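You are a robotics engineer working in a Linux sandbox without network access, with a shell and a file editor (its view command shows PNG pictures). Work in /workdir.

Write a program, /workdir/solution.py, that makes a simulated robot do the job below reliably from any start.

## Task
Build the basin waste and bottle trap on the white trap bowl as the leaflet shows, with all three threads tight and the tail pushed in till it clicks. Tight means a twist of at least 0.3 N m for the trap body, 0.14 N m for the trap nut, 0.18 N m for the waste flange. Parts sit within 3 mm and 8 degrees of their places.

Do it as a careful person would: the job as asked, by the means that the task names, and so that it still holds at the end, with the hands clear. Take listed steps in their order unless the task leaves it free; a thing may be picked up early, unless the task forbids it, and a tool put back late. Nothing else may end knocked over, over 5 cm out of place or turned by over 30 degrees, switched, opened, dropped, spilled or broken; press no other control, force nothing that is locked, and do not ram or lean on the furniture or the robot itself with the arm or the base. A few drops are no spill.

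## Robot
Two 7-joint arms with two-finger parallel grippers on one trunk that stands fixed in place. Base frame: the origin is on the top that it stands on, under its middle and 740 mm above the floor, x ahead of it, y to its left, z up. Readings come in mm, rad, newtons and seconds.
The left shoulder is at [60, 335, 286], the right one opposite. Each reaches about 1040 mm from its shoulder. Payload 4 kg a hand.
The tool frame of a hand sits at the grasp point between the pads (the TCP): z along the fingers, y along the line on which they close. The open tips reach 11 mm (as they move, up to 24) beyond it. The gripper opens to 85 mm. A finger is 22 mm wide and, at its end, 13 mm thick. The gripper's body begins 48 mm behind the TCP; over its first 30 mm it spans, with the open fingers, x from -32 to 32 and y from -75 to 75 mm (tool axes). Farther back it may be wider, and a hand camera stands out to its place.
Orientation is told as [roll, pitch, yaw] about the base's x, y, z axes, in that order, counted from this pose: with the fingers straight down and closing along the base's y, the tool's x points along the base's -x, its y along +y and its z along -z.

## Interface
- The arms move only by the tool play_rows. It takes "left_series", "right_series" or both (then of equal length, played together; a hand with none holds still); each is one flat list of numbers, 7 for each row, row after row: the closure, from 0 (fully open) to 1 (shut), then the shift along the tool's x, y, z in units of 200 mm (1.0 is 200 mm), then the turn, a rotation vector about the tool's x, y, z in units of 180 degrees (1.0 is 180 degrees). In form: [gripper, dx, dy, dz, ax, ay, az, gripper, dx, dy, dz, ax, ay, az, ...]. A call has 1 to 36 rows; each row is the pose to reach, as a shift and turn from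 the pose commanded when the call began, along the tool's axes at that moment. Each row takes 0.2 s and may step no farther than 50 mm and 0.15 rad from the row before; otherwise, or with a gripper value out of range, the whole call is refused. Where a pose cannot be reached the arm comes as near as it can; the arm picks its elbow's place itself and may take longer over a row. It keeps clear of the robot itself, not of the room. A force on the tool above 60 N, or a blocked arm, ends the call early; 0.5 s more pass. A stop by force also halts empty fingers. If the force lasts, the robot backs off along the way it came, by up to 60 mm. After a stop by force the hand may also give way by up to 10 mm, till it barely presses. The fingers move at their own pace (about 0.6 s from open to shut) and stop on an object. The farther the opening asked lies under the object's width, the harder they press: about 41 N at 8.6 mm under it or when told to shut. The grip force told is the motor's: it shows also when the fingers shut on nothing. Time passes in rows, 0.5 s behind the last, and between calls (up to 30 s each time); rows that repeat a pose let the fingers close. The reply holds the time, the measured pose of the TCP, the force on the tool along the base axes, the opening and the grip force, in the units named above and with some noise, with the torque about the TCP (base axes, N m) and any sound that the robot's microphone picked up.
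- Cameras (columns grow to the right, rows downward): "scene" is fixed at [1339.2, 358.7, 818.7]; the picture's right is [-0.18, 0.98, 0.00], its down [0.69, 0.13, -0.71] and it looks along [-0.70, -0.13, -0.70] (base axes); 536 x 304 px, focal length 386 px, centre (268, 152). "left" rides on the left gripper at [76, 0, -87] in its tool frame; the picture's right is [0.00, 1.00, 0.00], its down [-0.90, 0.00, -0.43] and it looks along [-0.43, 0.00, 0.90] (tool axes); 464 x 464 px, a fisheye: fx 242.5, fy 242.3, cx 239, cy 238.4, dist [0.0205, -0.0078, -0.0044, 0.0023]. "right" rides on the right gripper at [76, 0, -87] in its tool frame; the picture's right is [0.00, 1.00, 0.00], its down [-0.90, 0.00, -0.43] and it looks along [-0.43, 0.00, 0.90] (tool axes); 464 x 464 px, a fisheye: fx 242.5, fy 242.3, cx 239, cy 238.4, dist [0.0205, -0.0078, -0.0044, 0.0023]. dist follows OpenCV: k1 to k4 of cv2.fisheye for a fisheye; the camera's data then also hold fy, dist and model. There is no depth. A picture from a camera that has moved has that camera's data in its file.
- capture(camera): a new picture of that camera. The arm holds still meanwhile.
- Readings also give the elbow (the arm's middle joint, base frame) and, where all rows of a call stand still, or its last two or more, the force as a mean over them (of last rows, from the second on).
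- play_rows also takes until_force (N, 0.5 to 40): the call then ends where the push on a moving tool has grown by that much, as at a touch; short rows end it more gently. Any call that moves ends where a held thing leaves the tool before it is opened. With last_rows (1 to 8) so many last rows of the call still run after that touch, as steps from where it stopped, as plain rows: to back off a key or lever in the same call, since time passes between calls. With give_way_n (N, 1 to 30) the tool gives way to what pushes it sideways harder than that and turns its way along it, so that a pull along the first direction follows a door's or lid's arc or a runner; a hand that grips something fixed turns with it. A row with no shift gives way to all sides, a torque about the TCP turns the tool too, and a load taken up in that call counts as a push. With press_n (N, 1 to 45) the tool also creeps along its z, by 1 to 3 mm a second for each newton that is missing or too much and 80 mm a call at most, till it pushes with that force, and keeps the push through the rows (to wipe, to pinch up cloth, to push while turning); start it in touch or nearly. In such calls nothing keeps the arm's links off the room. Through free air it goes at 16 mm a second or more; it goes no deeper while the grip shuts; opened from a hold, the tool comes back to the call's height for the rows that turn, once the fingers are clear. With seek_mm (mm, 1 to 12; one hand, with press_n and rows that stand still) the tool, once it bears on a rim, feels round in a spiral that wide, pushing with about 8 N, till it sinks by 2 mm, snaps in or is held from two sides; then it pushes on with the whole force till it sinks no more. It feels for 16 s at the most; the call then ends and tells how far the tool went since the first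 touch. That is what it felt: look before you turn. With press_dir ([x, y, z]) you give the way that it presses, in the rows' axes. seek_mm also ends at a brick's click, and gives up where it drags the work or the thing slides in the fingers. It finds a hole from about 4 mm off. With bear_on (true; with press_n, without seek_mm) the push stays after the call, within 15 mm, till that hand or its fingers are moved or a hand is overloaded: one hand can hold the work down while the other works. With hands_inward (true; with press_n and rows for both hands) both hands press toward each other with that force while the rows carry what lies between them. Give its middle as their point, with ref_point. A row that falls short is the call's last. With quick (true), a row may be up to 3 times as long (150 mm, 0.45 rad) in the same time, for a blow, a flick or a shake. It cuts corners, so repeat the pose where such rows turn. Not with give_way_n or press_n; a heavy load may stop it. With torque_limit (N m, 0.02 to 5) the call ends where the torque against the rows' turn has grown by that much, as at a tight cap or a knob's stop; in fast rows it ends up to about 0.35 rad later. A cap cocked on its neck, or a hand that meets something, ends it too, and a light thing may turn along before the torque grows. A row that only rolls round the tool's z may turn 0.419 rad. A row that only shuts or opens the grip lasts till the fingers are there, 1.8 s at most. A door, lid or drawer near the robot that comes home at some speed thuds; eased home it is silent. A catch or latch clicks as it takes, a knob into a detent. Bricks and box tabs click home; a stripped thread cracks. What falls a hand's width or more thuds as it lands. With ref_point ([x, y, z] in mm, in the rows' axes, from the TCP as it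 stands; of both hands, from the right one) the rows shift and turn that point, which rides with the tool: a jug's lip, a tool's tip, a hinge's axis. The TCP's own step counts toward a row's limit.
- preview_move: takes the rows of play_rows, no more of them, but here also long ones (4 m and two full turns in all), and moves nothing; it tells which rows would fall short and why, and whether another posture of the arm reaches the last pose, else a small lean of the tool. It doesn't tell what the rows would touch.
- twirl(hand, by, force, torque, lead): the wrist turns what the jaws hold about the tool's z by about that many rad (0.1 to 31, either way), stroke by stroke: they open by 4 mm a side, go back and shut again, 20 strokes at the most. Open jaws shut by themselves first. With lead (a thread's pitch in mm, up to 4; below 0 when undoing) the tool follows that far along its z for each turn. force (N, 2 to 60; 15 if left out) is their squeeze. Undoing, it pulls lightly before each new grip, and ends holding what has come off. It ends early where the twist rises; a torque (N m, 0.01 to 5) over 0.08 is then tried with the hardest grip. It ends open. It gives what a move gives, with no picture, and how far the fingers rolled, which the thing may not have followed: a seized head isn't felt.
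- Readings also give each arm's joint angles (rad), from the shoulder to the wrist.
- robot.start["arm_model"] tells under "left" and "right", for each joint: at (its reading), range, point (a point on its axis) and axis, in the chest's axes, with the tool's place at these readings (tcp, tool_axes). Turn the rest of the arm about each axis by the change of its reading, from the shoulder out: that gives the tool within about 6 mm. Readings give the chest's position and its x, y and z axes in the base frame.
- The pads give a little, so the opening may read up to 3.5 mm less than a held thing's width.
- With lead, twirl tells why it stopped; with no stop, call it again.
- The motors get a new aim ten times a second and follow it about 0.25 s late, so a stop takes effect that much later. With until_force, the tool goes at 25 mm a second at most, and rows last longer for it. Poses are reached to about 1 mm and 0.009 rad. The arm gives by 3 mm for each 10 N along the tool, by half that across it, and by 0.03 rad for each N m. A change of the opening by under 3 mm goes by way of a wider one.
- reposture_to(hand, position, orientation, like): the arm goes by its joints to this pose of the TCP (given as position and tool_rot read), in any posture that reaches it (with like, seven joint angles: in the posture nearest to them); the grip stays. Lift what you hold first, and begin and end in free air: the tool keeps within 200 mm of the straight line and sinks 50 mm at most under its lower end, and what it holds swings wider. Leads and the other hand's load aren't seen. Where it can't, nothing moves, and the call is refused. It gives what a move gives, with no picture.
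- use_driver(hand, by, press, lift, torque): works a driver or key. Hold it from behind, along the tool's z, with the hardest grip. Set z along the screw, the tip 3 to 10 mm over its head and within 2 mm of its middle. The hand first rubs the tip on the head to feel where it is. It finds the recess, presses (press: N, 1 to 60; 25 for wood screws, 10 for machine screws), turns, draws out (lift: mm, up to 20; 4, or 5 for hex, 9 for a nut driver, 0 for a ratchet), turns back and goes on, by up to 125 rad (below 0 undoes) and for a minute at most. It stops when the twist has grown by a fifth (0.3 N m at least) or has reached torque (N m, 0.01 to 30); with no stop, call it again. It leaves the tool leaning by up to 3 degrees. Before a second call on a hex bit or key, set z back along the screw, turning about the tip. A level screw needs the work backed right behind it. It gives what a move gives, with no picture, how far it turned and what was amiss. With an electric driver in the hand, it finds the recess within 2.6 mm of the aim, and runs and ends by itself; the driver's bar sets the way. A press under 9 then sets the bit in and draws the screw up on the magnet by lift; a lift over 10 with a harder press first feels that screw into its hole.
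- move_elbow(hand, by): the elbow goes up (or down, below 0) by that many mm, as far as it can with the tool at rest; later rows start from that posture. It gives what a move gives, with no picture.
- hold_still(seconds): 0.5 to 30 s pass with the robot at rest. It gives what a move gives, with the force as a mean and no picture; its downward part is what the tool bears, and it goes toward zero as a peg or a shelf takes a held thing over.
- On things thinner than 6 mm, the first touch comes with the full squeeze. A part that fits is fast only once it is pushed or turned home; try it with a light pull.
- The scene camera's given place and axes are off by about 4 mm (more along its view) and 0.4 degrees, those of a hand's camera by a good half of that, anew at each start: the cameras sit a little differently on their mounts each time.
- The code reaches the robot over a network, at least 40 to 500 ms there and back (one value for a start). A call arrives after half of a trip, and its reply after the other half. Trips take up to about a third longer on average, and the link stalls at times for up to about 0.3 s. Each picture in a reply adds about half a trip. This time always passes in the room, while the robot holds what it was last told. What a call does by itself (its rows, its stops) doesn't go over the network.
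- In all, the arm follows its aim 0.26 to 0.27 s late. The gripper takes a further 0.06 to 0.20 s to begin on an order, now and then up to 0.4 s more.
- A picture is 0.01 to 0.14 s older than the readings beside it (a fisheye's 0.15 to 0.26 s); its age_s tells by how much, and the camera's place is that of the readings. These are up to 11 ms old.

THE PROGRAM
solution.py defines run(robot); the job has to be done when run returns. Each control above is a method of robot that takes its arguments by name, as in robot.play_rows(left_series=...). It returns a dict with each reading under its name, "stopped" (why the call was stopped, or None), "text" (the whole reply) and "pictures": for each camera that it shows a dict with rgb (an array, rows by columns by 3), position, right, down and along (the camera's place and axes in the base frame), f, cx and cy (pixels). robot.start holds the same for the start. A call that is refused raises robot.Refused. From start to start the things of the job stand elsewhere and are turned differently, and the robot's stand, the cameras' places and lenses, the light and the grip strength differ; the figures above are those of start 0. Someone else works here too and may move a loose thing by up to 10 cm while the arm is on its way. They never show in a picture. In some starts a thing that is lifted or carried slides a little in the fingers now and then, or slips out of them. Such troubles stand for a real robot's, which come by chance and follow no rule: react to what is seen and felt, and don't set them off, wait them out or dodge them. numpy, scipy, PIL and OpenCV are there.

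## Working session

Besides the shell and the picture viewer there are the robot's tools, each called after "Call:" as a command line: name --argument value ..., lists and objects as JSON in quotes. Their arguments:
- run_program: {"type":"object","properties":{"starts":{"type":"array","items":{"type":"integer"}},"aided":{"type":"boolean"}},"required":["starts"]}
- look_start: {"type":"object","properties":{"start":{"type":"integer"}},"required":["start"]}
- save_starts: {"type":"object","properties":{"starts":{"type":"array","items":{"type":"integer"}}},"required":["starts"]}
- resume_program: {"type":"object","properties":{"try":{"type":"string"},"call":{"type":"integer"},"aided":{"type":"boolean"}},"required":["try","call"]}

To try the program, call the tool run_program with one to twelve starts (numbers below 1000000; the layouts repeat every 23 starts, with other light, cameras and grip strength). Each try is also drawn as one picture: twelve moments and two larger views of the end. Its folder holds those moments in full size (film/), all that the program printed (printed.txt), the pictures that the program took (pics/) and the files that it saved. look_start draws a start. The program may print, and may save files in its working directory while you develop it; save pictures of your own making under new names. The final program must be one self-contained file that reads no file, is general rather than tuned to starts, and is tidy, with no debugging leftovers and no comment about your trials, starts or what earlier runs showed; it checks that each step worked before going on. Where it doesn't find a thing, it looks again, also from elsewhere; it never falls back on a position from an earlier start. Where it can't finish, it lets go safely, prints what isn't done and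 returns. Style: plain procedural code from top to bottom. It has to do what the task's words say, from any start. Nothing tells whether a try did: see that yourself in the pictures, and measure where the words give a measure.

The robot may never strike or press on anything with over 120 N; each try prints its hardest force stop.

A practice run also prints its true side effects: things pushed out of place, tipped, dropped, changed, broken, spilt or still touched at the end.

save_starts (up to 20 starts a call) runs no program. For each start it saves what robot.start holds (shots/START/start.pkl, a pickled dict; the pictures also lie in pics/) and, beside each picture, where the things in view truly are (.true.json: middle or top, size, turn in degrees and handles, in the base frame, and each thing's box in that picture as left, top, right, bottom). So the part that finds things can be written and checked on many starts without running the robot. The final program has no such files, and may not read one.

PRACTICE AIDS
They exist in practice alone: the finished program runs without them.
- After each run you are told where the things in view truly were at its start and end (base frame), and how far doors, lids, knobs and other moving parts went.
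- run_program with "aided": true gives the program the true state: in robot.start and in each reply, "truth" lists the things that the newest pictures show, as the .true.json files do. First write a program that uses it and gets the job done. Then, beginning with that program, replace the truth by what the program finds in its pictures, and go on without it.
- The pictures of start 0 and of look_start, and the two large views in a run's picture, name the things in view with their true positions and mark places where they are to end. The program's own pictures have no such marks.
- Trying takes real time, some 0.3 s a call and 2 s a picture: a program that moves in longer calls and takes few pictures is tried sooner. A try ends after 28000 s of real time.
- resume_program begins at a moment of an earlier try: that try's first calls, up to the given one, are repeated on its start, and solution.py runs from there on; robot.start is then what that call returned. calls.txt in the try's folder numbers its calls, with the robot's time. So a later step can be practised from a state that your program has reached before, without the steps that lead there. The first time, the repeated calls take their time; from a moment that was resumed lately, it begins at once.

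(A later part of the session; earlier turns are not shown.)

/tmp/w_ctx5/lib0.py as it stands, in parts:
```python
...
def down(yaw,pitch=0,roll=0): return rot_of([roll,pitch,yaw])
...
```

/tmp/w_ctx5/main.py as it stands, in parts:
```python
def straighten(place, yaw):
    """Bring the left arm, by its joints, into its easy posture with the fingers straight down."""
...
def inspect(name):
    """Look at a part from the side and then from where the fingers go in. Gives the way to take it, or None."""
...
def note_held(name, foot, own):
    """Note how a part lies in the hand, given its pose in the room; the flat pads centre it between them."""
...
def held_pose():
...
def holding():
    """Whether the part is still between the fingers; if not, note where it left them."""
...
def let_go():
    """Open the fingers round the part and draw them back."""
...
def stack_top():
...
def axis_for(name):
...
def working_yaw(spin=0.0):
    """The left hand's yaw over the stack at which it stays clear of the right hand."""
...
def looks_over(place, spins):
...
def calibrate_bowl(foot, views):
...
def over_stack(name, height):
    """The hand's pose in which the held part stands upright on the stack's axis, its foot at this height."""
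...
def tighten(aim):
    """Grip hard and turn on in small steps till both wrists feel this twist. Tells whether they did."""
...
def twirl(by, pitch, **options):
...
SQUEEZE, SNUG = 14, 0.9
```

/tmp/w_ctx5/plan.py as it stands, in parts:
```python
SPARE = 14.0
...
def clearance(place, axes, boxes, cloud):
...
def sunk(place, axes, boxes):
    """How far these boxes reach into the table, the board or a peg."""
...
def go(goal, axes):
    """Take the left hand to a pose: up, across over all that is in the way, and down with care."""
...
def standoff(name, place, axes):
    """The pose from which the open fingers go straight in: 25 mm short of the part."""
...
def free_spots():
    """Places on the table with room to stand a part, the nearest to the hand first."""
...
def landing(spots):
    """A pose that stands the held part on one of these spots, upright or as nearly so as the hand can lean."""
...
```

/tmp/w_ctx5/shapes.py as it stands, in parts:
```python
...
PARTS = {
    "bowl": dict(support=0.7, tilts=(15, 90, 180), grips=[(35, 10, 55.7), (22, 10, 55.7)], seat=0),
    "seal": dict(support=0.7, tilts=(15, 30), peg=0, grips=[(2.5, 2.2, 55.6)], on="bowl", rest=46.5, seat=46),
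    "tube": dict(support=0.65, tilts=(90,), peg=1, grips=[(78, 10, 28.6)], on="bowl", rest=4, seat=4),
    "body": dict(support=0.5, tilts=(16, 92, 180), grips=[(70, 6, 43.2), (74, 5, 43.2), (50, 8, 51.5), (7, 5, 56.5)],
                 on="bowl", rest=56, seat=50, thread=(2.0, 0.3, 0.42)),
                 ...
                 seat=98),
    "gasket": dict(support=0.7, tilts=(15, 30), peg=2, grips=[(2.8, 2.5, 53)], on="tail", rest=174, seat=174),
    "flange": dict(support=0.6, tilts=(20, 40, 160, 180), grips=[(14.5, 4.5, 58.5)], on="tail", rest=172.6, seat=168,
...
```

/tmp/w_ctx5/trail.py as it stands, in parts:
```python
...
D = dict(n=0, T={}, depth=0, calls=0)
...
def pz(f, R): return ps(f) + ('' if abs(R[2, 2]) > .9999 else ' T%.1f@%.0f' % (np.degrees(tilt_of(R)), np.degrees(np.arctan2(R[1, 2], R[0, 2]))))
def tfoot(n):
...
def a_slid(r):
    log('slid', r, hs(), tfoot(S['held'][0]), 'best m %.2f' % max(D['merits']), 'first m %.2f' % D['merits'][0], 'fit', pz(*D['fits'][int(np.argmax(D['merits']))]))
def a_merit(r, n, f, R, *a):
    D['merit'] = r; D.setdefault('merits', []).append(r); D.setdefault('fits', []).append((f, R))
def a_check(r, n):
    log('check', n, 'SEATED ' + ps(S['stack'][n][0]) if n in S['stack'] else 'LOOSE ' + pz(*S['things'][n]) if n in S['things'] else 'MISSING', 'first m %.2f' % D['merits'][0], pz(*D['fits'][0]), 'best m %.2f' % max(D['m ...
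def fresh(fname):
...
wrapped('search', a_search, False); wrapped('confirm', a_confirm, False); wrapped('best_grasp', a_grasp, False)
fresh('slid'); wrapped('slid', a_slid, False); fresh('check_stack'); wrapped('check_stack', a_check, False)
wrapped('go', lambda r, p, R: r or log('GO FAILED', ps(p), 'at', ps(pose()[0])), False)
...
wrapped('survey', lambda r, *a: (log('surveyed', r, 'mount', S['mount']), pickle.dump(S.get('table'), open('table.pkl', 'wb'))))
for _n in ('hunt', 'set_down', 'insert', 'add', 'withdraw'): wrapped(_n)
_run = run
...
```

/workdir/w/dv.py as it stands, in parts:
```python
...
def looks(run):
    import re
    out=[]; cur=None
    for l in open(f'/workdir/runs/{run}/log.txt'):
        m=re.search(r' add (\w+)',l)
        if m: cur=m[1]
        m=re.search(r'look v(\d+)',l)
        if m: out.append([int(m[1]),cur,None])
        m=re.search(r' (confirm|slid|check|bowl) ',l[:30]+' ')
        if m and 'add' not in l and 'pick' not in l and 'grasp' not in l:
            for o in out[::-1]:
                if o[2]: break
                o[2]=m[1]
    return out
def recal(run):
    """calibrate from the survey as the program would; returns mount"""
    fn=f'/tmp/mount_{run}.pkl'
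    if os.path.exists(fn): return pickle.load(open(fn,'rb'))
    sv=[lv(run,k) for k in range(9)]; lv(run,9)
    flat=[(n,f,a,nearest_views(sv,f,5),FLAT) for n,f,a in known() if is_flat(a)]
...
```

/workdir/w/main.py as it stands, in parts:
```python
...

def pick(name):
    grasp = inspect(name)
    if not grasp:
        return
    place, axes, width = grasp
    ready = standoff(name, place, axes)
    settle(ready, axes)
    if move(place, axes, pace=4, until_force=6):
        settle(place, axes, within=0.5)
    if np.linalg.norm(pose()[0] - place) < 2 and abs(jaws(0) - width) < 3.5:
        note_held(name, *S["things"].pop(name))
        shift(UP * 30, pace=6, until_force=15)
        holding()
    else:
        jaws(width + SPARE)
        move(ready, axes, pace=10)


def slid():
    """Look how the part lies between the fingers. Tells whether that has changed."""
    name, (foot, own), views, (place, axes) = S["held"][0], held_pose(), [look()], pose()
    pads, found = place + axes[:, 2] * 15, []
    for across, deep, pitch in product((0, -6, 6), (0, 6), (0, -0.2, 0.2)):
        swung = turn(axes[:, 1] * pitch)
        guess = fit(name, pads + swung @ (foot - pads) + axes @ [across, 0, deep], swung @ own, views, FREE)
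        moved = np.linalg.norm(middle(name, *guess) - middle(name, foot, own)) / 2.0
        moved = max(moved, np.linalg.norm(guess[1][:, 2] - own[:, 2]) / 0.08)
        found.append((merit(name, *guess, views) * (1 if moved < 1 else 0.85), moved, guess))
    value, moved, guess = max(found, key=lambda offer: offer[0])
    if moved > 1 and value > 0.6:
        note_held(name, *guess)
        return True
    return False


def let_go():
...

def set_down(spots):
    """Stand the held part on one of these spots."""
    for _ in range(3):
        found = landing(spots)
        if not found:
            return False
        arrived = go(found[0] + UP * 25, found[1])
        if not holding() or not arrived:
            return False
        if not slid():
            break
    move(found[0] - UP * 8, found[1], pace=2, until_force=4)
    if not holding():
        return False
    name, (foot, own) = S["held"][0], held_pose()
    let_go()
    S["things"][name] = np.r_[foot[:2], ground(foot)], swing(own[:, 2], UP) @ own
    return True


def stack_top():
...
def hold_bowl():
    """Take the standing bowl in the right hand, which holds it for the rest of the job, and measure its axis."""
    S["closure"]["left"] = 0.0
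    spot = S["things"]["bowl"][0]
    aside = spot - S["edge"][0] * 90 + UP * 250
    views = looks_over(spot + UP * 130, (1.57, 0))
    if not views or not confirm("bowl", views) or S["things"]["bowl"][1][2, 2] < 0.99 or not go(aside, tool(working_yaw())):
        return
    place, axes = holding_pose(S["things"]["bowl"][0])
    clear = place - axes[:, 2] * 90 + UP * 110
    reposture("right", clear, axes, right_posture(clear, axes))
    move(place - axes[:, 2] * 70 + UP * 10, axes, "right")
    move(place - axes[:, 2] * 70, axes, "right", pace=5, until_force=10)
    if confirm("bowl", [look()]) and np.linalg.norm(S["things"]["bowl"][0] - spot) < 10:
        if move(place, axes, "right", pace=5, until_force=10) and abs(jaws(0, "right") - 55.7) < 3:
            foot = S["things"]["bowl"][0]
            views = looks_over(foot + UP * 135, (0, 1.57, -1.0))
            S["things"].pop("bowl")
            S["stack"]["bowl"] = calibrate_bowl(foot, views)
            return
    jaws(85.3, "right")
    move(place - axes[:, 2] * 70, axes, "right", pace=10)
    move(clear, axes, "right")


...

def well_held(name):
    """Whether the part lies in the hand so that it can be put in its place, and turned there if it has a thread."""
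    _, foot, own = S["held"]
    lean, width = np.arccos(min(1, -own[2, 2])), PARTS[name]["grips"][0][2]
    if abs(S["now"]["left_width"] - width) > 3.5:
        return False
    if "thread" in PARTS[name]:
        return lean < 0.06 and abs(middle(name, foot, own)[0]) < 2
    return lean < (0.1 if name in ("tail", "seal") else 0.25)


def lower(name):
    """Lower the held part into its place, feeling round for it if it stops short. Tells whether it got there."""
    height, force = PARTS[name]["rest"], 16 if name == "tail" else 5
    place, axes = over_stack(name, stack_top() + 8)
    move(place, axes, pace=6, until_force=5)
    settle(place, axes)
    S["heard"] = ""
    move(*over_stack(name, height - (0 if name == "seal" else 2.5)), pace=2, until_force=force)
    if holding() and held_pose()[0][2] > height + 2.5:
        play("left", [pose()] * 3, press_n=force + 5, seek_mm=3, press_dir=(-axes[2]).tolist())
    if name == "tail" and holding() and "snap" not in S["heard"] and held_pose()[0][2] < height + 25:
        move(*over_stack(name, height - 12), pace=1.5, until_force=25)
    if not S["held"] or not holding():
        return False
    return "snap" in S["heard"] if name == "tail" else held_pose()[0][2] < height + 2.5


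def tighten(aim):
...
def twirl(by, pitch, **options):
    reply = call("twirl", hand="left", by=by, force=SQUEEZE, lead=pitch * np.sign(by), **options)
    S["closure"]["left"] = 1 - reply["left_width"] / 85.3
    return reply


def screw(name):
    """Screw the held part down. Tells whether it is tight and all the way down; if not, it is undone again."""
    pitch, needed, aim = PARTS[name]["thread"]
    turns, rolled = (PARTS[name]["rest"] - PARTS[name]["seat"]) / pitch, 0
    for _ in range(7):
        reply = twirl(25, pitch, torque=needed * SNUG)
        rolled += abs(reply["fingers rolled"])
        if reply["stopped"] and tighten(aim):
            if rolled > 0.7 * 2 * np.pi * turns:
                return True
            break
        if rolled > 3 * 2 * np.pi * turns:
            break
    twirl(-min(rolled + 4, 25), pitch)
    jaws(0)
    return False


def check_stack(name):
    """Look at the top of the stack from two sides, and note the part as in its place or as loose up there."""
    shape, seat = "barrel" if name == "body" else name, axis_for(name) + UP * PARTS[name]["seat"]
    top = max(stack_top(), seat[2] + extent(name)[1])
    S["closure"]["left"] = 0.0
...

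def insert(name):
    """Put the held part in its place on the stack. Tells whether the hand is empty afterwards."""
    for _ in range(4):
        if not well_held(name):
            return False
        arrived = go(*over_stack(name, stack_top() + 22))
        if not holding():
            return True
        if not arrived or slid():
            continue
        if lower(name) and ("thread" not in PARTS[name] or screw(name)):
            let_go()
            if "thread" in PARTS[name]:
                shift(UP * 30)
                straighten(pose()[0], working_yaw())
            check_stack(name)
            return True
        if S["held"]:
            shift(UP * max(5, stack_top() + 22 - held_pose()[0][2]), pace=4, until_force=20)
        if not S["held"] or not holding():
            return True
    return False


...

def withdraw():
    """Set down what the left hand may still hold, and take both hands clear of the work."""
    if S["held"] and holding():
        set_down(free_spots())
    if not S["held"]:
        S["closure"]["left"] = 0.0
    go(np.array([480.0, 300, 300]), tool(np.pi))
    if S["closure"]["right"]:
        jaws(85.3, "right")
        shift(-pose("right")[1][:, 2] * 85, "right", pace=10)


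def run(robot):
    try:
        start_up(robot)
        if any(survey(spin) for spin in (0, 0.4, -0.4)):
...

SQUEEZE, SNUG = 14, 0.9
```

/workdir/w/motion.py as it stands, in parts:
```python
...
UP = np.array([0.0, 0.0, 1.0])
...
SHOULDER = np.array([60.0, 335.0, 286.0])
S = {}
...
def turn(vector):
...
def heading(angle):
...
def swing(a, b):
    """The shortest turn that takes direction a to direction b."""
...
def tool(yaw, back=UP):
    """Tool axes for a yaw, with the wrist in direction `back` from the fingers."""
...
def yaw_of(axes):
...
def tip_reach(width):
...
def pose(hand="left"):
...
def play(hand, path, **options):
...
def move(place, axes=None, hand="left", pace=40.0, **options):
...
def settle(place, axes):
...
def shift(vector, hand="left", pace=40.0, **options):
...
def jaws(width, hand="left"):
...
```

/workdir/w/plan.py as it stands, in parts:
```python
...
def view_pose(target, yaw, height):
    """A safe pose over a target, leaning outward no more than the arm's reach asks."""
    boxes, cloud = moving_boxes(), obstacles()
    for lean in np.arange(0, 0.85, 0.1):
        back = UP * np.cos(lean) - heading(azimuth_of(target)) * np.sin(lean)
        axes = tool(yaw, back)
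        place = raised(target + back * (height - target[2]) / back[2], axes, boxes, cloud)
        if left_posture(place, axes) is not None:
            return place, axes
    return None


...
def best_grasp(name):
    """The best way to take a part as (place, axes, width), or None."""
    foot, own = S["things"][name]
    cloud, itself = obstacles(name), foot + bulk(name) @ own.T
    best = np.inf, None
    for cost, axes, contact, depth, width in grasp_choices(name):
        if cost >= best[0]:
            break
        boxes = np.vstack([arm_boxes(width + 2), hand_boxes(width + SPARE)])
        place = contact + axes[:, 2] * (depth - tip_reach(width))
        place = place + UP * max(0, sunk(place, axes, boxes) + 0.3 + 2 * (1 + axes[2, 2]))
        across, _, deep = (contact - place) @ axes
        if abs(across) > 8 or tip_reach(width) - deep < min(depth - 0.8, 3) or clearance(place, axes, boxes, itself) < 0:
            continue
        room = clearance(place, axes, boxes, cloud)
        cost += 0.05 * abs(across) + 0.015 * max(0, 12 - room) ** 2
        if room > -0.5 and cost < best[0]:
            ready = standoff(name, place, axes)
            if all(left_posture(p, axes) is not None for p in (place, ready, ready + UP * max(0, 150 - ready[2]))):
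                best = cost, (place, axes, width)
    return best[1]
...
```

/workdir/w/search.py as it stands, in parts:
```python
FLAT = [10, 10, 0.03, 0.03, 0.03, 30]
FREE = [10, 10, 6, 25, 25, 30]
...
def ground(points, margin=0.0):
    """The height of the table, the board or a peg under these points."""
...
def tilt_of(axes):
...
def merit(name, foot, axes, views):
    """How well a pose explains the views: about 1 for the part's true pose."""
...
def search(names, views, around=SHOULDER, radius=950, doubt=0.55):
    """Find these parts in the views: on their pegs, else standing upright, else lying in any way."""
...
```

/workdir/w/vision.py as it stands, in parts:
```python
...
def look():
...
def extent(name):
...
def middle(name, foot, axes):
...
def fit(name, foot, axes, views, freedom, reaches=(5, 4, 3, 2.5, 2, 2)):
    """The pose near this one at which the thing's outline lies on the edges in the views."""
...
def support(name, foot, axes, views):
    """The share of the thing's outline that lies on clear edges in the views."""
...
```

```bash
cd /workdir; python3 - <<'EOF'
import re
def sub(p,pairs):
    s=open(p).read()
    for a,b in pairs:
        assert s.count(a)>=1,(p,a)
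        s=s.replace(a,b)
    open(p,'w').write(s)
def repl(p,name,new):
    s=open(p).read()
    m=re.search(r'^def %s\(.*?(?=\n\n\n|\n*\Z)'%name,s,re.S|re.M); assert m,name
    s=s[:m.start()]+new.strip('\n')+s[m.end():] if new else s[:m.start()]+s[m.end()+3:]
    open(p,'w').write(s)
open('w/ed.py','w').write('''import re
def sub(p,pairs):
    s=open(p).read()
    for a,b in pairs:
        assert s.count(a)>=1,(p,a)
        s=s.replace(a,b)
    open(p,'w').write(s)
def repl(p,name,new):
    s=open(p).read()
    m=re.search(r'^def %s\\(.*?(?=\\n\\n\\n|\\n*\\Z)'%name,s,re.S|re.M); assert m,name
    s=s[:m.start()]+new.strip('\\n')+s[m.end():] if new else s[:m.start()]+s[m.end()+3:]
    open(p,'w').write(s)
''')
M='w/main.py'
repl(M,'calibrate_bowl','')
sub(M,[('S["stack"]["bowl"] = calibrate_bowl(foot, views)','S["stack"]["bowl"] = fit("bowl", foot, np.eye(3), views, FLAT)[0], np.eye(3)'),
('\n\nSQUEEZE, SNUG = 14, 0.9\n',''),('force=SQUEEZE','force=14')])
repl(M,'pick','''
def pick(name):
    grasp = inspect(name)
    if not grasp:
        return
    place, axes, width = grasp
    ready = standoff(name, place, axes)
    settle(ready, axes)
    if move(place, axes, pace=4, until_force=6):
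        settle(place, axes)
    if np.linalg.norm(pose()[0] - place) < 2 and abs(jaws(0) - width) < 3.5:
        note_held(name, *S["things"].pop(name))
        lift(30)
    else:
        jaws(width + SPARE)
        move(ready, axes, pace=10)
''')
sub(M,[('def pick(name):','''def lift(height):
    """Raise the held part; one that is caught is let go and looked for anew. Tells whether it is still in the hand."""
    free = shift(UP * height, pace=6, until_force=20)
    if holding() and not free:
        S["lost"] = held_pose()[0]
        let_go()
    return S["held"] is not None


def pick(name):''')])
repl(M,'slid','''
def slid():
    """Look how the part lies between the fingers, and note it. Tells whether that is far from what was thought."""
    name, (foot, own), views, (place, axes) = S["held"][0], held_pose(), [look()], pose()
    pads, found = place + axes[:, 2] * 15, []
    for across, deep, pitch in product((0, -5, 5), (0, -4, 5), (0, -0.2, 0.2)):
        swung = turn(axes[:, 1] * pitch)
        guess = fit(name, pads + swung @ (foot - pads) + axes @ [across, 0, deep], swung @ own, views, FREE)
        off = middle(name, *guess) - middle(name, foot, own)
        moved = max(np.linalg.norm(off) / 3, np.linalg.norm(guess[1][:, 2] - own[:, 2]) / 0.08)
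        if abs(off @ axes[:, 1]) < 2.5:
            found.append((merit(name, *guess, views) * (1 - 0.06 * min(moved, 2.5)), moved, guess))
    value, moved, guess = max(found, key=lambda offer: offer[0], default=(0, 0, None))
    if value > 0.55:
        note_held(name, *guess)
    return value > 0.55 and moved > 1
''')
repl(M,'set_down','''
def set_down(spots):
    """Stand the held part on one of these spots. Tells whether it was let go there."""
    for _ in range(3):
        found = landing(spots)
        if not found:
            return False
        arrived = go(found[0] + UP * 25, found[1])
        if not holding() or not arrived:
            return False
        if not slid():
            break
    move(found[0] - UP * 8, found[1], pace=2, until_force=4)
    if not holding():
        return False
    name, (foot, own) = S["held"][0], held_pose()
    let_go()
    S["things"][name] = np.r_[foot[:2], ground(foot)], swing(own[:, 2], UP) @ own
    return True
''')
repl(M,'well_held','''
def well_held(name):
    """Whether the part lies in the hand so that it can be put in its place, and turned there if it has a thread."""
    _, foot, own = S["held"]
    lean, width = np.arccos(min(1, -own[2, 2])), PARTS[name]["grips"][0][2]
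    if abs(S["now"]["left_width"] - width) > 3.5:
        return False
    if "thread" in PARTS[name]:
        return lean < 0.12 and abs(middle(name, foot, own)[0]) < 5
    return lean < (0.12 if name == "tail" else 0.25)
''')
repl(M,'lower','''
def lower(name):
    """Lower the held part into its place, feeling round for it if it stops short. Tells whether it got there."""
    height, force = PARTS[name]["rest"], 16 if name == "tail" else 5
    place, axes = over_stack(name, stack_top() + 8)
    move(place, axes, pace=6, until_force=5)
    settle(place, axes)
    S["heard"] = ""
    move(*over_stack(name, height - (0 if name == "seal" else 2.5)), pace=2, until_force=force)
    if holding() and held_pose()[0][2] > height + 2.2 and "snap" not in S["heard"]:
        play("left", [pose()] * 3, press_n=force + 5, seek_mm=3, press_dir=(-axes[2]).tolist())
    if name == "tail" and holding() and "snap" not in S["heard"] and held_pose()[0][2] < height + 25:
        move(*over_stack(name, height - 12), pace=1.5, until_force=25)
    if not S["held"] or not holding():
        return False
    return "snap" in S["heard"] if name == "tail" else held_pose()[0][2] < height + 3.3
''')
repl(M,'screw','''
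def screw(name):
    """Screw the held part down. Tells whether it is tight and all the way down; if not, it is undone again."""
    (pitch, needed, aim), (height, depth, width) = PARTS[name]["thread"], PARTS[name]["grips"][0]
    travel, rolled = PARTS[name]["rest"] - PARTS[name]["seat"], 0
    for by in (2,) + (25,) * 6:
        reply = twirl(by, pitch, torque=0.9 * needed)
        rolled += abs(reply["fingers rolled"])
        sunk_by = rolled / (2 * np.pi) * pitch
        centred = axis_for(name) + UP * (PARTS[name]["rest"] - min(sunk_by, travel) + height - depth + tip_reach(width))
        move(centred, tool(yaw_of(pose()[1])), pace=2, until_force=5)
        if reply["stopped"] and tighten(aim):
            if sunk_by > 0.7 * travel:
                return True
            break
        if sunk_by > 2.5 * travel:
            break
    twirl(-min(rolled + 4, 25), pitch)
    jaws(0)
    note_held(name, axis_for(name) + UP * (pose()[0][2] - height + depth - tip_reach(width)), np.eye(3))
    return False
''')
repl(M,'check_stack','''
def check_stack(name, felt=False):
    """Look at the stack from two sides, and note the part as in its place, as loose up there or as lost.
    Less is asked of the pictures where the hand has felt it go home."""
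    shape, seat = "barrel" if name == "body" else name, axis_for(name) + UP * PARTS[name]["seat"]
    top = max(stack_top(), seat[2] + extent(name)[1])
    S["closure"]["left"] = 0.0
    views = looks_over(axis_for(name) + UP * max(top + 55, 135), (0, 1.57))
    seated = fit(shape, seat, np.eye(3), views, FLAT)[0], np.eye(3)
    loose = []
    for height, angle in product(np.linspace(seat[2] + 4, max(stack_top(), seat[2] + 8), 3), np.arange(7)):
        foot, axes = fit(shape, axis_for(name) + UP * height, turn(heading(angle * np.pi / 3) * 0.25 * (angle > 0)), views, FREE)
        if np.linalg.norm(foot - seated[0]) > 2.5 or tilt_of(axes) > 0.12:
            loose.append((merit(shape, foot, axes, views), foot, axes))
    value, foot, axes = max(loose, key=lambda offer: offer[0], default=(0, None, None))
    least = max(0.35, 0.6 * value) if felt else max(0.55, 0.8 * value)
    if merit(shape, *seated, views) > least and np.linalg.norm(seated[0] - seat) < 3:
        S["stack"][name] = seated
    elif value > 0.6:
        rolls = [axes @ turn(UP * roll) for roll in np.arange(0, 2 * np.pi, 0.1 if name == "body" else 7)]
        S["things"][name] = foot, max(rolls, key=lambda rolled: support(name, foot, rolled, views))
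    else:
        S["lost"] = seat - 70 * S["edge"][0]
''')
repl(M,'insert','''
def insert(name):
    """Put the held part in its place on the stack. Tells whether the hand is empty afterwards."""
    threaded = "thread" in PARTS[name]
    for _ in range(5):
        if not well_held(name):
            return False
        arrived = go(*over_stack(name, stack_top() + 22))
        if not holding():
            return True
        if not arrived or slid() or not well_held(name):
            continue
        if lower(name) and (not threaded or screw(name)):
            let_go()
            if threaded:
                shift(UP * 30)
                straighten(pose()[0], working_yaw())
            check_stack(name, threaded or name == "tail")
            return True
        if not S["held"] or not lift(max(5, stack_top() + 22 - held_pose()[0][2])):
            return True
    return False
''')
repl(M,'withdraw','''
def withdraw():
    """Set down what the left hand may still hold, and take both hands clear of the work."""
    for _ in range(3):
        if S["held"] and holding():
            set_down(free_spots())
    if S["held"]:
        shift(UP * (10 - pose()[0][2]), pace=4, until_force=5)
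        let_go()
    S["closure"]["left"] = 0.0
    go(np.array([480.0, 300, 300]), tool(np.pi))
    if S["closure"]["right"]:
        jaws(85.3, "right")
        shift(-pose("right")[1][:, 2] * 85, "right", pace=10)
''')
sub('w/plan.py',[('''                room = clearance(place, axes, boxes, cloud)
                if room > 8 and sunk(place, axes, boxes) < 1.5:
''','''                drop = max(0, sunk(place, axes, boxes))
                place = place + UP * drop
                room = clearance(place, axes, boxes, cloud)
                if room > 8 and (drop < 5 or lean < 0.1):
'''),
('''    """A safe pose over a target, leaning outward no more than the arm's reach asks."""''','''    """A safe pose over a target, leaning outward or inward no more than the arm's reach asks."""'''),
('''    for lean in np.arange(0, 0.85, 0.1):
        back''','''    for lean in np.arange(0, 0.85, 0.1) * np.sign(np.linalg.norm((target - SHOULDER)[:2]) - 450):
        back''')])
sub('w/shapes.py',[('grips=[(2.5, 2.2, 55.6)], on="bowl", rest=46.5','grips=[(2.6, 1.3, 55.6)], on="bowl", rest=52'),('grips=[(2.8, 2.5, 53)]','grips=[(3, 1.6, 53.5)]')])
sub('w/trail.py',[("def a_check(r, n):","def a_check(r, n, *a):"),
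("'first m %.2f' % D['merits'][0], pz(*D['fits'][0]), 'best m %.2f' % max(D['merits']), pz(*D['fits'][int(np.argmax(D['merits']))]), tfoot(n))","'flat m %.2f' % D['merits'][-1], 'alt m %.2f' % max(D['merits'][:-1] + [0]), pz(*D['fits'][int(np.argmax(D['merits'][:-1] + [0]))]), tfoot(n))"),
("'best m %.2f' % max(D['merits']), 'first m %.2f' % D['merits'][0], 'fit', pz(*D['fits'][int(np.argmax(D['merits']))]))","'m %.2f' % max(D['merits'] + [0]))"),
])
EOF
grep -n "within\|others" w/main.py w/plan.py w/search.py w/vision.py w/trail.py; w/build.sh
```

```text
1541 ../solution.py
```

Call:
run_program --starts '[59,60,61,62,63,64,65,66,67,68,69,70]' --aided true

```text
start 59: the program ran to its end; ended at 1164 s after 548 calls; force stops 0; side effects: none; picture: runs/021_start59/film.png
truly, at the start (base frame, mm): trap bowl middle [804.0, 672.0, 30.0], turned -102.0 degrees; bowl seal middle [520.0, 216.0, 26.0], turned 45.0 degrees; dip tube middle [408.0, 316.0, 69.0], turned 45.0 degrees; compression washer middle [699.0, 457.0, 13.0], turned 69.0 degrees; basin gasket middle [639.0, 335.0, 27.0], turned 45.0 degrees; hair basket middle [493.0, 142.0, 21.0], turned -27.0 degrees; waste cover middle [769.0, 328.0, 13.0], turned -39.0 degrees; trap body middle [488.0, 408.0, 53.0], turned -132.0 degrees; trap nut middle [364.0, 247.0, 11.0], turned -112.0 degrees; waste tail middle [576.0, 484.0, 64.0], turned 45.0 degrees; waste flange middle [640.0, 219.0, 9.0], turned -76.0 degrees; trap leaflet middle [415.0, 603.0, 133.0], turned 43.0 degrees; trap kit board middle [550.0, 356.0, 16.0], turned 45.0 degrees
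truly, at the end (base frame, mm): trap bowl middle [410.0, 32.0, 30.0], turned -174.0 degrees; bowl seal middle [410.0, 32.0, 48.0], turned 96.0 degrees; basin gasket middle [410.0, 31.0, 177.0], turned 103.0 degrees; waste cover middle [411.0, 31.0, 206.0], turned -125.0 degrees; trap body middle [402.0, 24.0, 89.0], turned -136.0 degrees; trap nut middle [410.0, 32.0, 128.0], turned -97.0 degrees; waste tail middle [410.0, 32.0, 138.0], turned -40.0 degrees; waste flange middle [410.0, 32.0, 177.0], turned -104.0 degrees; clip pack middle [281.0, 16.0, 9.0], turned 49.0 degrees; olive pack middle [203.0, 94.0, 9.0], turned 49.0 degrees; trap kit board middle [550.0, 356.0, 16.0], turned 45.0 degrees; trap leaflet middle [415.0, 603.0, 133.0], turned 43.0 degrees
The trap is built.

start 60: the program ran to its end; ended at 994 s after 505 calls; force stops 0; side effects: bt gasket on the floor; picture: runs/021_start60/film.png
truly, at the start (base frame, mm): trap bowl middle [819.0, 504.0, 30.0], turned 52.0 degrees; bowl seal middle [509.0, 231.0, 26.0], turned 43.0 degrees; dip tube middle [402.0, 335.0, 69.0], turned 43.0 degrees; compression washer middle [455.0, 282.0, 19.0], turned -81.0 degrees; basin gasket middle [633.0, 345.0, 27.0], turned 43.0 degrees; hair basket middle [721.0, 518.0, 21.0], turned -109.0 degrees; waste cover middle [715.0, 315.0, 13.0], turned -131.0 degrees; trap body middle [465.0, 142.0, 39.0], turned -73.0 degrees; trap nut middle [390.0, 241.0, 11.0], turned -102.0 degrees; waste tail middle [576.0, 497.0, 64.0], turned 43.0 degrees; waste flange middle [513.0, 393.0, 24.0], turned -168.0 degrees; trap leaflet middle [480.0, 706.0, 133.0], turned 41.0 degrees; trap kit board middle [544.0, 370.0, 16.0], turned 43.0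 degrees
truly, at the end (base frame, mm): trap bowl middle [398.0, 22.0, 30.0], turned -10.0 degrees; bowl seal middle [398.0, 21.0, 48.0], turned 107.0 degrees; hair basket middle [721.0, 518.0, 21.0], turned -109.0 degrees; waste cover middle [715.0, 315.0, 13.0], turned -131.0 degrees; trap body middle [401.0, 11.0, 89.0], turned -76.0 degrees; trap nut middle [398.0, 22.0, 128.0], turned -87.0 degrees; waste tail middle [398.0, 22.0, 138.0], turned -41.0 degrees; waste flange middle [513.0, 393.0, 24.0], turned -167.0 degrees; clip pack middle [281.0, 16.0, 9.0], turned 49.0 degrees; olive pack middle [203.0, 94.0, 9.0], turned 49.0 degrees; trap kit board middle [544.0, 369.0, 16.0], turned 43.0 degrees
Not done, still to be fitted: gasket, flange, basket, cover

start 61: the program ran to its end; ended at 1367 s after 638 calls; force stops 0; side effects: none; picture: runs/021_start61/film.png
truly, at the start (base frame, mm): trap bowl middle [700.0, 583.0, 30.0], turned -5.0 degrees; bowl seal middle [517.0, 217.0, 26.0], turned 47.0 degrees; dip tube middle [401.0, 313.0, 69.0], turned 47.0 degrees; compression washer middle [644.0, 244.0, 5.0], turned 157.0 degrees; basin gasket middle [631.0, 340.0, 27.0], turned 47.0 degrees; hair basket middle [693.0, 282.0, 21.0], turned -4.0 degrees; waste cover middle [541.0, 142.0, 13.0], turned -148.0 degrees; trap body middle [754.0, 462.0, 26.0], turned -40.0 degrees; trap nut middle [457.0, 379.0, 25.0], turned -113.0 degrees; waste tail middle [563.0, 488.0, 64.0], turned 47.0 degrees; waste flange middle [785.0, 532.0, 9.0], turned 62.0 degrees; trap leaflet middle [501.0, 726.0, 133.0], turned 49.0 degrees; trap kit board middle [541.0, 358.0, 16.0], turned 47.0 degrees
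truly, at the end (base frame, mm): trap bowl middle [408.0, 31.0, 30.0], turned -1.0 degrees; bowl seal middle [408.0, 31.0, 48.0], turned 98.0 degrees; basin gasket middle [408.0, 30.0, 177.0], turned -53.0 degrees; hair basket middle [409.0, 30.0, 187.0], turned -89.0 degrees; waste cover middle [409.0, 31.0, 206.0], turned 128.0 degrees; trap body middle [420.0, 30.0, 89.0], turned -2.0 degrees; trap nut middle [408.0, 31.0, 128.0], turned -99.0 degrees; waste tail middle [408.0, 31.0, 138.0], turned -39.0 degrees; waste flange middle [408.0, 31.0, 177.0], turned 119.0 degrees; clip pack middle [281.0, 16.0, 9.0], turned 49.0 degrees; olive pack middle [203.0, 94.0, 9.0], turned 49.0 degrees; trap kit board middle [540.0, 358.0, 16.0], turned 47.0 degrees
The trap is built.

start 62: the program ran to its end; ended at 874 s after 417 calls; force stops 0; side effects: none; picture: runs/021_start62/film.png
truly, at the start (base frame, mm): trap bowl middle [821.0, 598.0, 30.0], turned 54.0 degrees; bowl seal middle [555.0, 251.0, 26.0], turned 45.0 degrees; dip tube middle [444.0, 351.0, 69.0], turned 45.0 degrees; compression washer middle [729.0, 609.0, 5.0], turned -37.0 degrees; basin gasket middle [674.0, 370.0, 27.0], turned 45.0 degrees; hair basket middle [451.0, 250.0, 21.0], turned 135.0 degrees; waste cover middle [594.0, 194.0, 13.0], turned 45.0 degrees; trap body middle [536.0, 456.0, 53.0], turned -137.0 degrees; trap nut middle [496.0, 211.0, 18.0], turned -49.0 degrees; waste tail middle [612.0, 520.0, 64.0], turned 45.0 degrees; waste flange middle [369.0, 401.0, 9.0], turned -50.0 degrees; trap leaflet middle [486.0, 712.0, 133.0], turned 48.0 degrees; trap kit board middle [585.0, 391.0, 16.0], turned 45.0 degrees
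truly, at the end (base frame, mm): trap bowl middle [411.0, 30.0, 30.0], turned 2.0 degrees; bowl seal middle [411.0, 30.0, 48.0], turned 51.0 degrees; dip tube middle [411.0, 30.0, 49.0], turned -69.0 degrees; compression washer middle [523.0, 231.0, 35.0], turned -77.0 degrees; basin gasket middle [674.0, 370.0, 27.0], turned 45.0 degrees; hair basket middle [451.0, 250.0, 21.0], turned 135.0 degrees; waste cover middle [594.0, 194.0, 13.0], turned 45.0 degrees; trap body middle [403.0, 22.0, 89.0], turned -137.0 degrees; trap nut middle [496.0, 211.0, 17.0], turned -49.0 degrees; waste tail middle [612.0, 520.0, 64.0], turned 45.0 degrees; waste flange middle [369.0, 401.0, 9.0], turned -50.0 degrees; clip pack middle [317.0, 51.0, 9.0], turned 49.0 degrees; olive pack middle [239.0, 129.0, 9.0], turned 49.0 degrees; trap kit board middle [585.0, 391.0, 16.0], turned 45.0 degrees
Not done, still to be fitted: washer, nut, tail, gasket, flange, basket, cover

start 63: the program ran to its end; ended at 873 s after 375 calls; force stops 0; side effects: none; picture: runs/021_start63/film.png
truly, at the start (base frame, mm): trap bowl middle [726.0, 601.0, 30.0], turned -9.0 degrees; bowl seal middle [520.0, 216.0, 26.0], turned 45.0 degrees; dip tube middle [408.0, 316.0, 69.0], turned 45.0 degrees; compression washer middle [661.0, 516.0, 5.0], turned -96.0 degrees; basin gasket middle [639.0, 335.0, 27.0], turned 45.0 degrees; hair basket middle [830.0, 504.0, 21.0], turned 12.0 degrees; waste cover middle [684.0, 282.0, 13.0], turned 47.0 degrees; trap body middle [325.0, 156.0, 25.0], turned -76.0 degrees; trap nut middle [521.0, 388.0, 25.0], turned -110.0 degrees; waste tail middle [576.0, 484.0, 64.0], turned 45.0 degrees; waste flange middle [574.0,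 284.0, 23.0], turned -31.0 degrees; trap leaflet middle [419.0, 607.0, 133.0], turned 37.0 degrees
truly, at the end (base frame, mm): trap bowl middle [405.0, 30.0, 30.0], turned -18.0 degrees; bowl seal middle [301.0, 13.0, 13.0], turned 90.0 degrees; dip tube middle [408.0, 316.0, 69.0], turned 45.0 degrees; compression washer middle [661.0, 516.0, 5.0], turned -96.0 degrees; basin gasket middle [639.0, 335.0, 27.0], turned 45.0 degrees; hair basket middle [830.0, 504.0, 21.0], turned 12.0 degrees; waste cover middle [684.0, 282.0, 13.0], turned 47.0 degrees; trap body middle [325.0, 156.0, 25.0], turned -76.0 degrees; trap nut middle [521.0, 388.0, 25.0], turned -110.0 degrees; waste tail middle [576.0, 484.0, 64.0], turned 45.0 degrees; waste flange middle [574.0, 284.0, 23.0], turned -31.0 degrees; clip pack middle [279.0, 47.0, 9.0], turned 52.0 degrees; olive pack middle [203.0, 94.0, 9.0], turned 49.0 degrees; trap kit board middle [550.0, 356.0, 16.0], turned 45.0 degrees; trap leaflet middle [419.0, 607.0, 133.0], turned 37.0 degrees
Not done, still to be fitted: seal, tube, body, washer, nut, tail, gasket, flange, basket, cover

start 64: the program ran to its end; ended at 1313 s after 628 calls; force stops 0; side effects: none; picture: runs/021_start64/film.png
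truly, at the start (base frame, mm): trap bowl middle [806.0, 550.0, 30.0], turned -46.0 degrees; bowl seal middle [525.0, 209.0, 26.0], turned 46.0 degrees; dip tube middle [412.0, 309.0, 69.0], turned 46.0 degrees; compression washer middle [558.0, 155.0, 5.0], turned -108.0 degrees; basin gasket middle [642.0, 329.0, 27.0], turned 46.0 degrees; hair basket middle [625.0, 202.0, 21.0], turned -115.0 degrees; waste cover middle [739.0, 446.0, 13.0], turned 128.0 degrees; trap body middle [697.0, 574.0, 39.0], turned -101.0 degrees; trap nut middle [758.0, 357.0, 18.0], turned -146.0 degrees; waste tail middle [579.0, 478.0, 64.0], turned 46.0 degrees; waste flange middle [320.0, 335.0, 9.0], turned 93.0 degrees; trap leaflet middle [486.0, 648.0, 133.0], turned 45.0 degrees; trap kit board middle [553.0, 350.0, 16.0], turned 46.0 degrees
truly, at the end (base frame, mm): trap bowl middle [419.0, 41.0, 30.0], turned 62.0 degrees; bowl seal middle [419.0, 41.0, 48.0], turned 97.0 degrees; basin gasket middle [420.0, 40.0, 177.0], turned -39.0 degrees; hair basket middle [419.0, 40.0, 187.0], turned 159.0 degrees; waste cover middle [419.0, 40.0, 206.0], turned 43.0 degrees; trap body middle [416.0, 30.0, 89.0], turned -104.0 degrees; trap nut middle [419.0, 41.0, 128.0], turned -5.0 degrees; waste tail middle [419.0, 41.0, 138.0], turned -40.0 degrees; waste flange middle [419.0, 41.0, 177.0], turned 165.0 degrees; clip pack middle [281.0, 16.0, 9.0], turned 49.0 degrees; olive pack middle [203.0, 94.0, 9.0], turned 49.0 degrees; trap kit board middle [553.0, 349.0, 16.0], turned 46.0 degrees; trap leaflet middle [486.0, 648.0, 133.0], turned 45.0 degrees
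The trap is built.

start 65: the program ran to its end; ended at 1152 s after 560 calls; force stops 0; side effects: none; picture: runs/021_start65/film.png
truly, at the start (base frame, mm): trap bowl middle [730.0, 517.0, 30.0], turned 70.0 degrees; bowl seal middle [520.0, 216.0, 26.0], turned 45.0 degrees; dip tube middle [408.0, 316.0, 69.0], turned 45.0 degrees; compression washer middle [661.0, 590.0, 5.0], turned 12.0 degrees; basin gasket middle [639.0, 335.0, 27.0], turned 45.0 degrees; hair basket middle [579.0, 177.0, 21.0], turned 77.0 degrees; waste cover middle [742.0, 329.0, 13.0], turned 152.0 degrees; trap body middle [694.0, 270.0, 39.0], turned -48.0 degrees; trap nut middle [326.0, 364.0, 11.0], turned -94.0 degrees; waste tail middle [576.0, 484.0, 64.0], turned 45.0 degrees; waste flange middle [540.0, 337.0, 26.0], turned 45.0 degrees; trap leaflet middle [421.0, 648.0, 133.0], turned 48.0 degrees; trap kit board middle [550.0, 356.0, 16.0], turned 45.0 degrees
truly, at the end (base frame, mm): trap bowl middle [407.0, 31.0, 30.0], turned 74.0 degrees; bowl seal middle [407.0, 31.0, 48.0], turned 98.0 degrees; basin gasket middle [468.0, 65.0, 3.0], turned 61.0 degrees; hair basket middle [579.0, 177.0, 21.0], turned 77.0 degrees; waste cover middle [742.0, 329.0, 13.0], turned 152.0 degrees; trap body middle [415.0, 23.0, 89.0], turned -47.0 degrees; trap nut middle [407.0, 31.0, 128.0], turned -96.0 degrees; waste tail middle [407.0, 31.0, 138.0], turned -39.0 degrees; waste flange middle [540.0, 337.0, 26.0], turned 45.0 degrees; clip pack middle [281.0, 16.0, 9.0], turned 49.0 degrees; olive pack middle [203.0, 94.0, 9.0], turned 49.0 degrees; trap kit board middle [550.0, 356.0, 16.0], turned 45.0 degrees; trap leaflet middle [421.0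, 648.0, 133.0], turned 48.0 degrees
Not done, still to be fitted: gasket, flange, basket, cover

start 66: the program ran to its end; ended at 597 s after 321 calls; force stops 0; side effects: none; picture: runs/021_start66/film.png
truly, at the start (base frame, mm): trap bowl middle [709.0, 539.0, 30.0], turned -1.0 degrees; bowl seal middle [520.0, 216.0, 26.0], turned 45.0 degrees; dip tube middle [408.0, 316.0, 69.0], turned 45.0 degrees; compression washer middle [360.0, 240.0, 5.0], turned -58.0 degrees; basin gasket middle [639.0, 335.0, 27.0], turned 45.0 degrees; hair basket middle [734.0, 299.0, 21.0], turned -19.0 degrees; waste cover middle [754.0, 622.0, 13.0], turned 146.0 degrees; trap body middle [503.0, 430.0, 53.0], turned 22.0 degrees; trap nut middle [583.0, 281.0, 25.0], turned -122.0 degrees; waste tail middle [576.0, 484.0, 64.0], turned 45.0 degrees; waste flange middle [722.0, 405.0, 23.0], turned -156.0 degrees; trap leaflet middle [482.0, 672.0, 133.0], turned 45.0 degrees; trap kit board middle [550.0, 356.0, 16.0], turned 45.0 degrees
truly, at the end (base frame, mm): trap bowl middle [407.0, 31.0, 30.0], turned 3.0 degrees; bowl seal middle [556.0, 151.0, 2.0], turned 64.0 degrees; dip tube middle [411.0, 316.0, 69.0], turned 46.0 degrees; compression washer middle [360.0, 240.0, 5.0], turned -58.0 degrees; basin gasket middle [641.0, 337.0, 27.0], turned 46.0 degrees; hair basket middle [734.0, 299.0, 21.0], turned -19.0 degrees; waste cover middle [754.0, 622.0, 13.0], turned 146.0 degrees; trap body middle [505.0, 432.0, 53.0], turned 22.0 degrees; trap nut middle [586.0, 283.0, 25.0], turned -122.0 degrees; waste tail middle [578.0, 486.0, 64.0], turned 46.0 degrees; waste flange middle [724.0, 409.0, 23.0], turned -156.0 degrees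; clip pack middle [281.0, 16.0, 9.0], turned 49.0 degrees; olive pack middle [203.0, 94.0, 9.0], turned 49.0 degrees; trap kit board middle [552.0, 358.0, 16.0], turned 46.0 degrees; trap leaflet middle [482.0, 672.0, 133.0], turned 45.0 degrees
Not done, still to be fitted: seal, tube, body, washer, nut, tail, gasket, flange, basket, cover

start 67: the program ran to its end; ended at 1396 s after 691 calls; force stops 0; side effects: none; picture: runs/021_start67/film.png
truly, at the start (base frame, mm): trap bowl middle [826.0, 482.0, 30.0], turned 111.0 degrees; bowl seal middle [520.0, 216.0, 26.0], turned 45.0 degrees; dip tube middle [408.0, 316.0, 69.0], turned 45.0 degrees; compression washer middle [631.0, 249.0, 12.0], turned -66.0 degrees; basin gasket middle [639.0, 335.0, 27.0], turned 45.0 degrees; hair basket middle [776.0, 430.0, 16.0], turned 129.0 degrees; waste cover middle [658.0, 528.0, 13.0], turned 56.0 degrees; trap body middle [326.0, 302.0, 39.0], turned 147.0 degrees; trap nut middle [746.0, 305.0, 11.0], turned -148.0 degrees; waste tail middle [576.0, 484.0, 64.0], turned 45.0 degrees; waste flange middle [549.0, 130.0, 9.0], turned -8.0 degrees; trap leaflet middle [444.0, 611.0, 133.0], turned 39.0 degrees; trap kit board middle [550.0, 356.0, 16.0], turned 45.0 degrees
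truly, at the end (base frame, mm): trap bowl middle [410.0, 32.0, 30.0], turned 63.0 degrees; bowl seal middle [410.0, 32.0, 48.0], turned 7.0 degrees; basin gasket middle [410.0, 32.0, 177.0], turned -41.0 degrees; hair basket middle [410.0, 32.0, 187.0], turned 83.0 degrees; waste cover middle [409.0, 31.0, 206.0], turned -29.0 degrees; trap body middle [403.0, 41.0, 89.0], turned 129.0 degrees; trap nut middle [410.0, 32.0, 128.0], turned -134.0 degrees; waste tail middle [410.0, 32.0, 138.0], turned -40.0 degrees; waste flange middle [410.0, 32.0, 177.0], turned -13.0 degrees; clip pack middle [281.0, 16.0, 9.0], turned 49.0 degrees; olive pack middle [203.0, 94.0, 9.0], turned 49.0 degrees; trap kit board middle [550.0, 356.0, 16.0], turned 45.0 degrees; trap leaflet middle [444.0, 611.0, 133.0], turned 39.0 degrees
The trap is built.

start 68: the program ran to its end; ended at 1240 s after 570 calls; force stops 0; side effects: none; picture: runs/021_start68/film.png
truly, at the start (base frame, mm): trap bowl middle [857.0, 512.0, 30.0], turned 179.0 degrees; bowl seal middle [520.0, 216.0, 26.0], turned 45.0 degrees; dip tube middle [408.0, 316.0, 69.0], turned 45.0 degrees; compression washer middle [620.0, 201.0, 5.0], turned -168.0 degrees; basin gasket middle [639.0, 335.0, 27.0], turned 45.0 degrees; hair basket middle [687.0, 260.0, 21.0], turned 118.0 degrees; waste cover middle [741.0, 394.0, 27.0], turned -34.0 degrees; trap body middle [707.0, 495.0, 39.0], turned 60.0 degrees; trap nut middle [427.0, 168.0, 11.0], turned -150.0 degrees; waste tail middle [576.0, 484.0, 64.0], turned 45.0 degrees; waste flange middle [348.0, 368.0, 9.0], turned 169.0 degrees; trap leaflet middle [472.0, 685.0, 133.0], turned 51.0 degrees; trap kit board middle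 [550.0, 356.0, 16.0], turned 45.0 degrees
truly, at the end (base frame, mm): trap bowl middle [409.0, 30.0, 30.0], turned 128.0 degrees; bowl seal middle [409.0, 30.0, 48.0], turned 100.0 degrees; basin gasket middle [409.0, 30.0, 177.0], turned -55.0 degrees; hair basket middle [409.0, 29.0, 187.0], turned 34.0 degrees; waste cover middle [408.0, 29.0, 206.0], turned -119.0 degrees; trap body middle [414.0, 40.0, 89.0], turned 61.0 degrees; trap nut middle [409.0, 30.0, 128.0], turned -138.0 degrees; waste tail middle [409.0, 30.0, 138.0], turned -40.0 degrees; waste flange middle [409.0, 30.0, 177.0], turned -103.0 degrees; clip pack middle [281.0, 16.0, 9.0], turned 49.0 degrees; olive pack middle [203.0, 94.0, 9.0], turned 49.0 degrees; trap kit board middle [550.0, 356.0, 16.0], turned 45.0 degrees; trap leaflet middle [472.0, 685.0, 133.0], turned 51.0 degrees
The trap is built.

start 69: the program ran to its end; ended at 1171 s after 521 calls; force stops 0; side effects: none; picture: runs/021_start69/film.png
truly, at the start (base frame, mm): trap bowl middle [863.0, 496.0, 30.0], turned 124.0 degrees; bowl seal middle [520.0, 216.0, 26.0], turned 45.0 degrees; dip tube middle [408.0, 316.0, 69.0], turned 45.0 degrees; compression washer middle [528.0, 160.0, 13.0], turned -110.0 degrees; basin gasket middle [639.0, 335.0, 27.0], turned 45.0 degrees; hair basket middle [726.0, 603.0, 21.0], turned -99.0 degrees; waste cover middle [500.0, 404.0, 27.0], turned 94.0 degrees; trap body middle [685.0, 270.0, 39.0], turned 60.0 degrees; trap nut middle [437.0, 251.0, 25.0], turned -125.0 degrees; waste tail middle [576.0, 484.0, 64.0], turned 45.0 degrees; waste flange middle [675.0, 511.0, 9.0], turned -138.0 degrees; trap leaflet middle [452.0, 630.0, 133.0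], turned 42.0 degrees; trap kit board middle [550.0, 356.0, 16.0], turned 45.0 degrees
truly, at the end (base frame, mm): trap bowl middle [409.0, 31.0, 30.0], turned 66.0 degrees; bowl seal middle [409.0, 31.0, 48.0], turned 78.0 degrees; basin gasket middle [409.0, 30.0, 177.0], turned -42.0 degrees; hair basket middle [409.0, 31.0, 187.0], turned 175.0 degrees; waste cover middle [408.0, 31.0, 206.0], turned 10.0 degrees; trap body middle [415.0, 40.0, 89.0], turned 57.0 degrees; trap nut middle [409.0, 31.0, 128.0], turned -115.0 degrees; waste tail middle [409.0, 31.0, 138.0], turned -42.0 degrees; waste flange middle [409.0, 31.0, 177.0], turned -141.0 degrees; clip pack middle [281.0, 16.0, 9.0], turned 49.0 degrees; olive pack middle [203.0, 94.0, 9.0], turned 49.0 degrees; trap kit board middle [550.0, 356.0, 16.0], turned 45.0 degrees; trap leaflet middle [452.0, 630.0, 133.0], turned 42.0 degrees
The trap is built.

start 70: the program ran to its end; ended at 1342 s after 542 calls; force stops 0; side effects: none; picture: runs/021_start70/film.png
truly, at the start (base frame, mm): trap bowl middle [870.0, 527.0, 30.0], turned 61.0 degrees; bowl seal middle [520.0, 216.0, 26.0], turned 45.0 degrees; dip tube middle [408.0, 316.0, 69.0], turned 45.0 degrees; compression washer middle [486.0, 165.0, 12.0], turned -30.0 degrees; basin gasket middle [639.0, 335.0, 27.0], turned 45.0 degrees; hair basket middle [736.0, 588.0, 21.0], turned -18.0 degrees; waste cover middle [463.0, 280.0, 27.0], turned 52.0 degrees; trap body middle [644.0, 541.0, 45.0], turned -57.0 degrees; trap nut middle [645.0, 212.0, 11.0], turned -37.0 degrees; waste tail middle [576.0, 484.0, 64.0], turned 45.0 degrees; waste flange middle [477.0, 392.0, 23.0], turned 173.0 degrees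; trap leaflet middle [474.0, 625.0, 133.0], turned 42.0 degrees; trap kit board middle [550.0, 356.0, 16.0], turned 45.0 degrees
truly, at the end (base frame, mm): trap bowl middle [408.0, 31.0, 30.0], turned 4.0 degrees; bowl seal middle [408.0, 31.0, 48.0], turned 96.0 degrees; basin gasket middle [408.0, 30.0, 177.0], turned -40.0 degrees; hair basket middle [408.0, 32.0, 187.0], turned -85.0 degrees; waste cover middle [408.0, 32.0, 206.0], turned -34.0 degrees; trap body middle [418.0, 28.0, 89.0], turned -17.0 degrees; trap nut middle [408.0, 31.0, 128.0], turned -24.0 degrees; waste tail middle [408.0, 31.0, 138.0], turned -40.0 degrees; waste flange middle [408.0, 31.0, 177.0], turned 168.0 degrees; clip pack middle [281.0, 16.0, 9.0], turned 49.0 degrees; olive pack middle [203.0, 94.0, 9.0], turned 49.0 degrees; trap kit board middle [550.0, 356.0, 16.0], turned 45.0 degrees; trap leaflet middle [474.0, 625.0, 133.0], turned 42.0 degrees
The trap is built.
```

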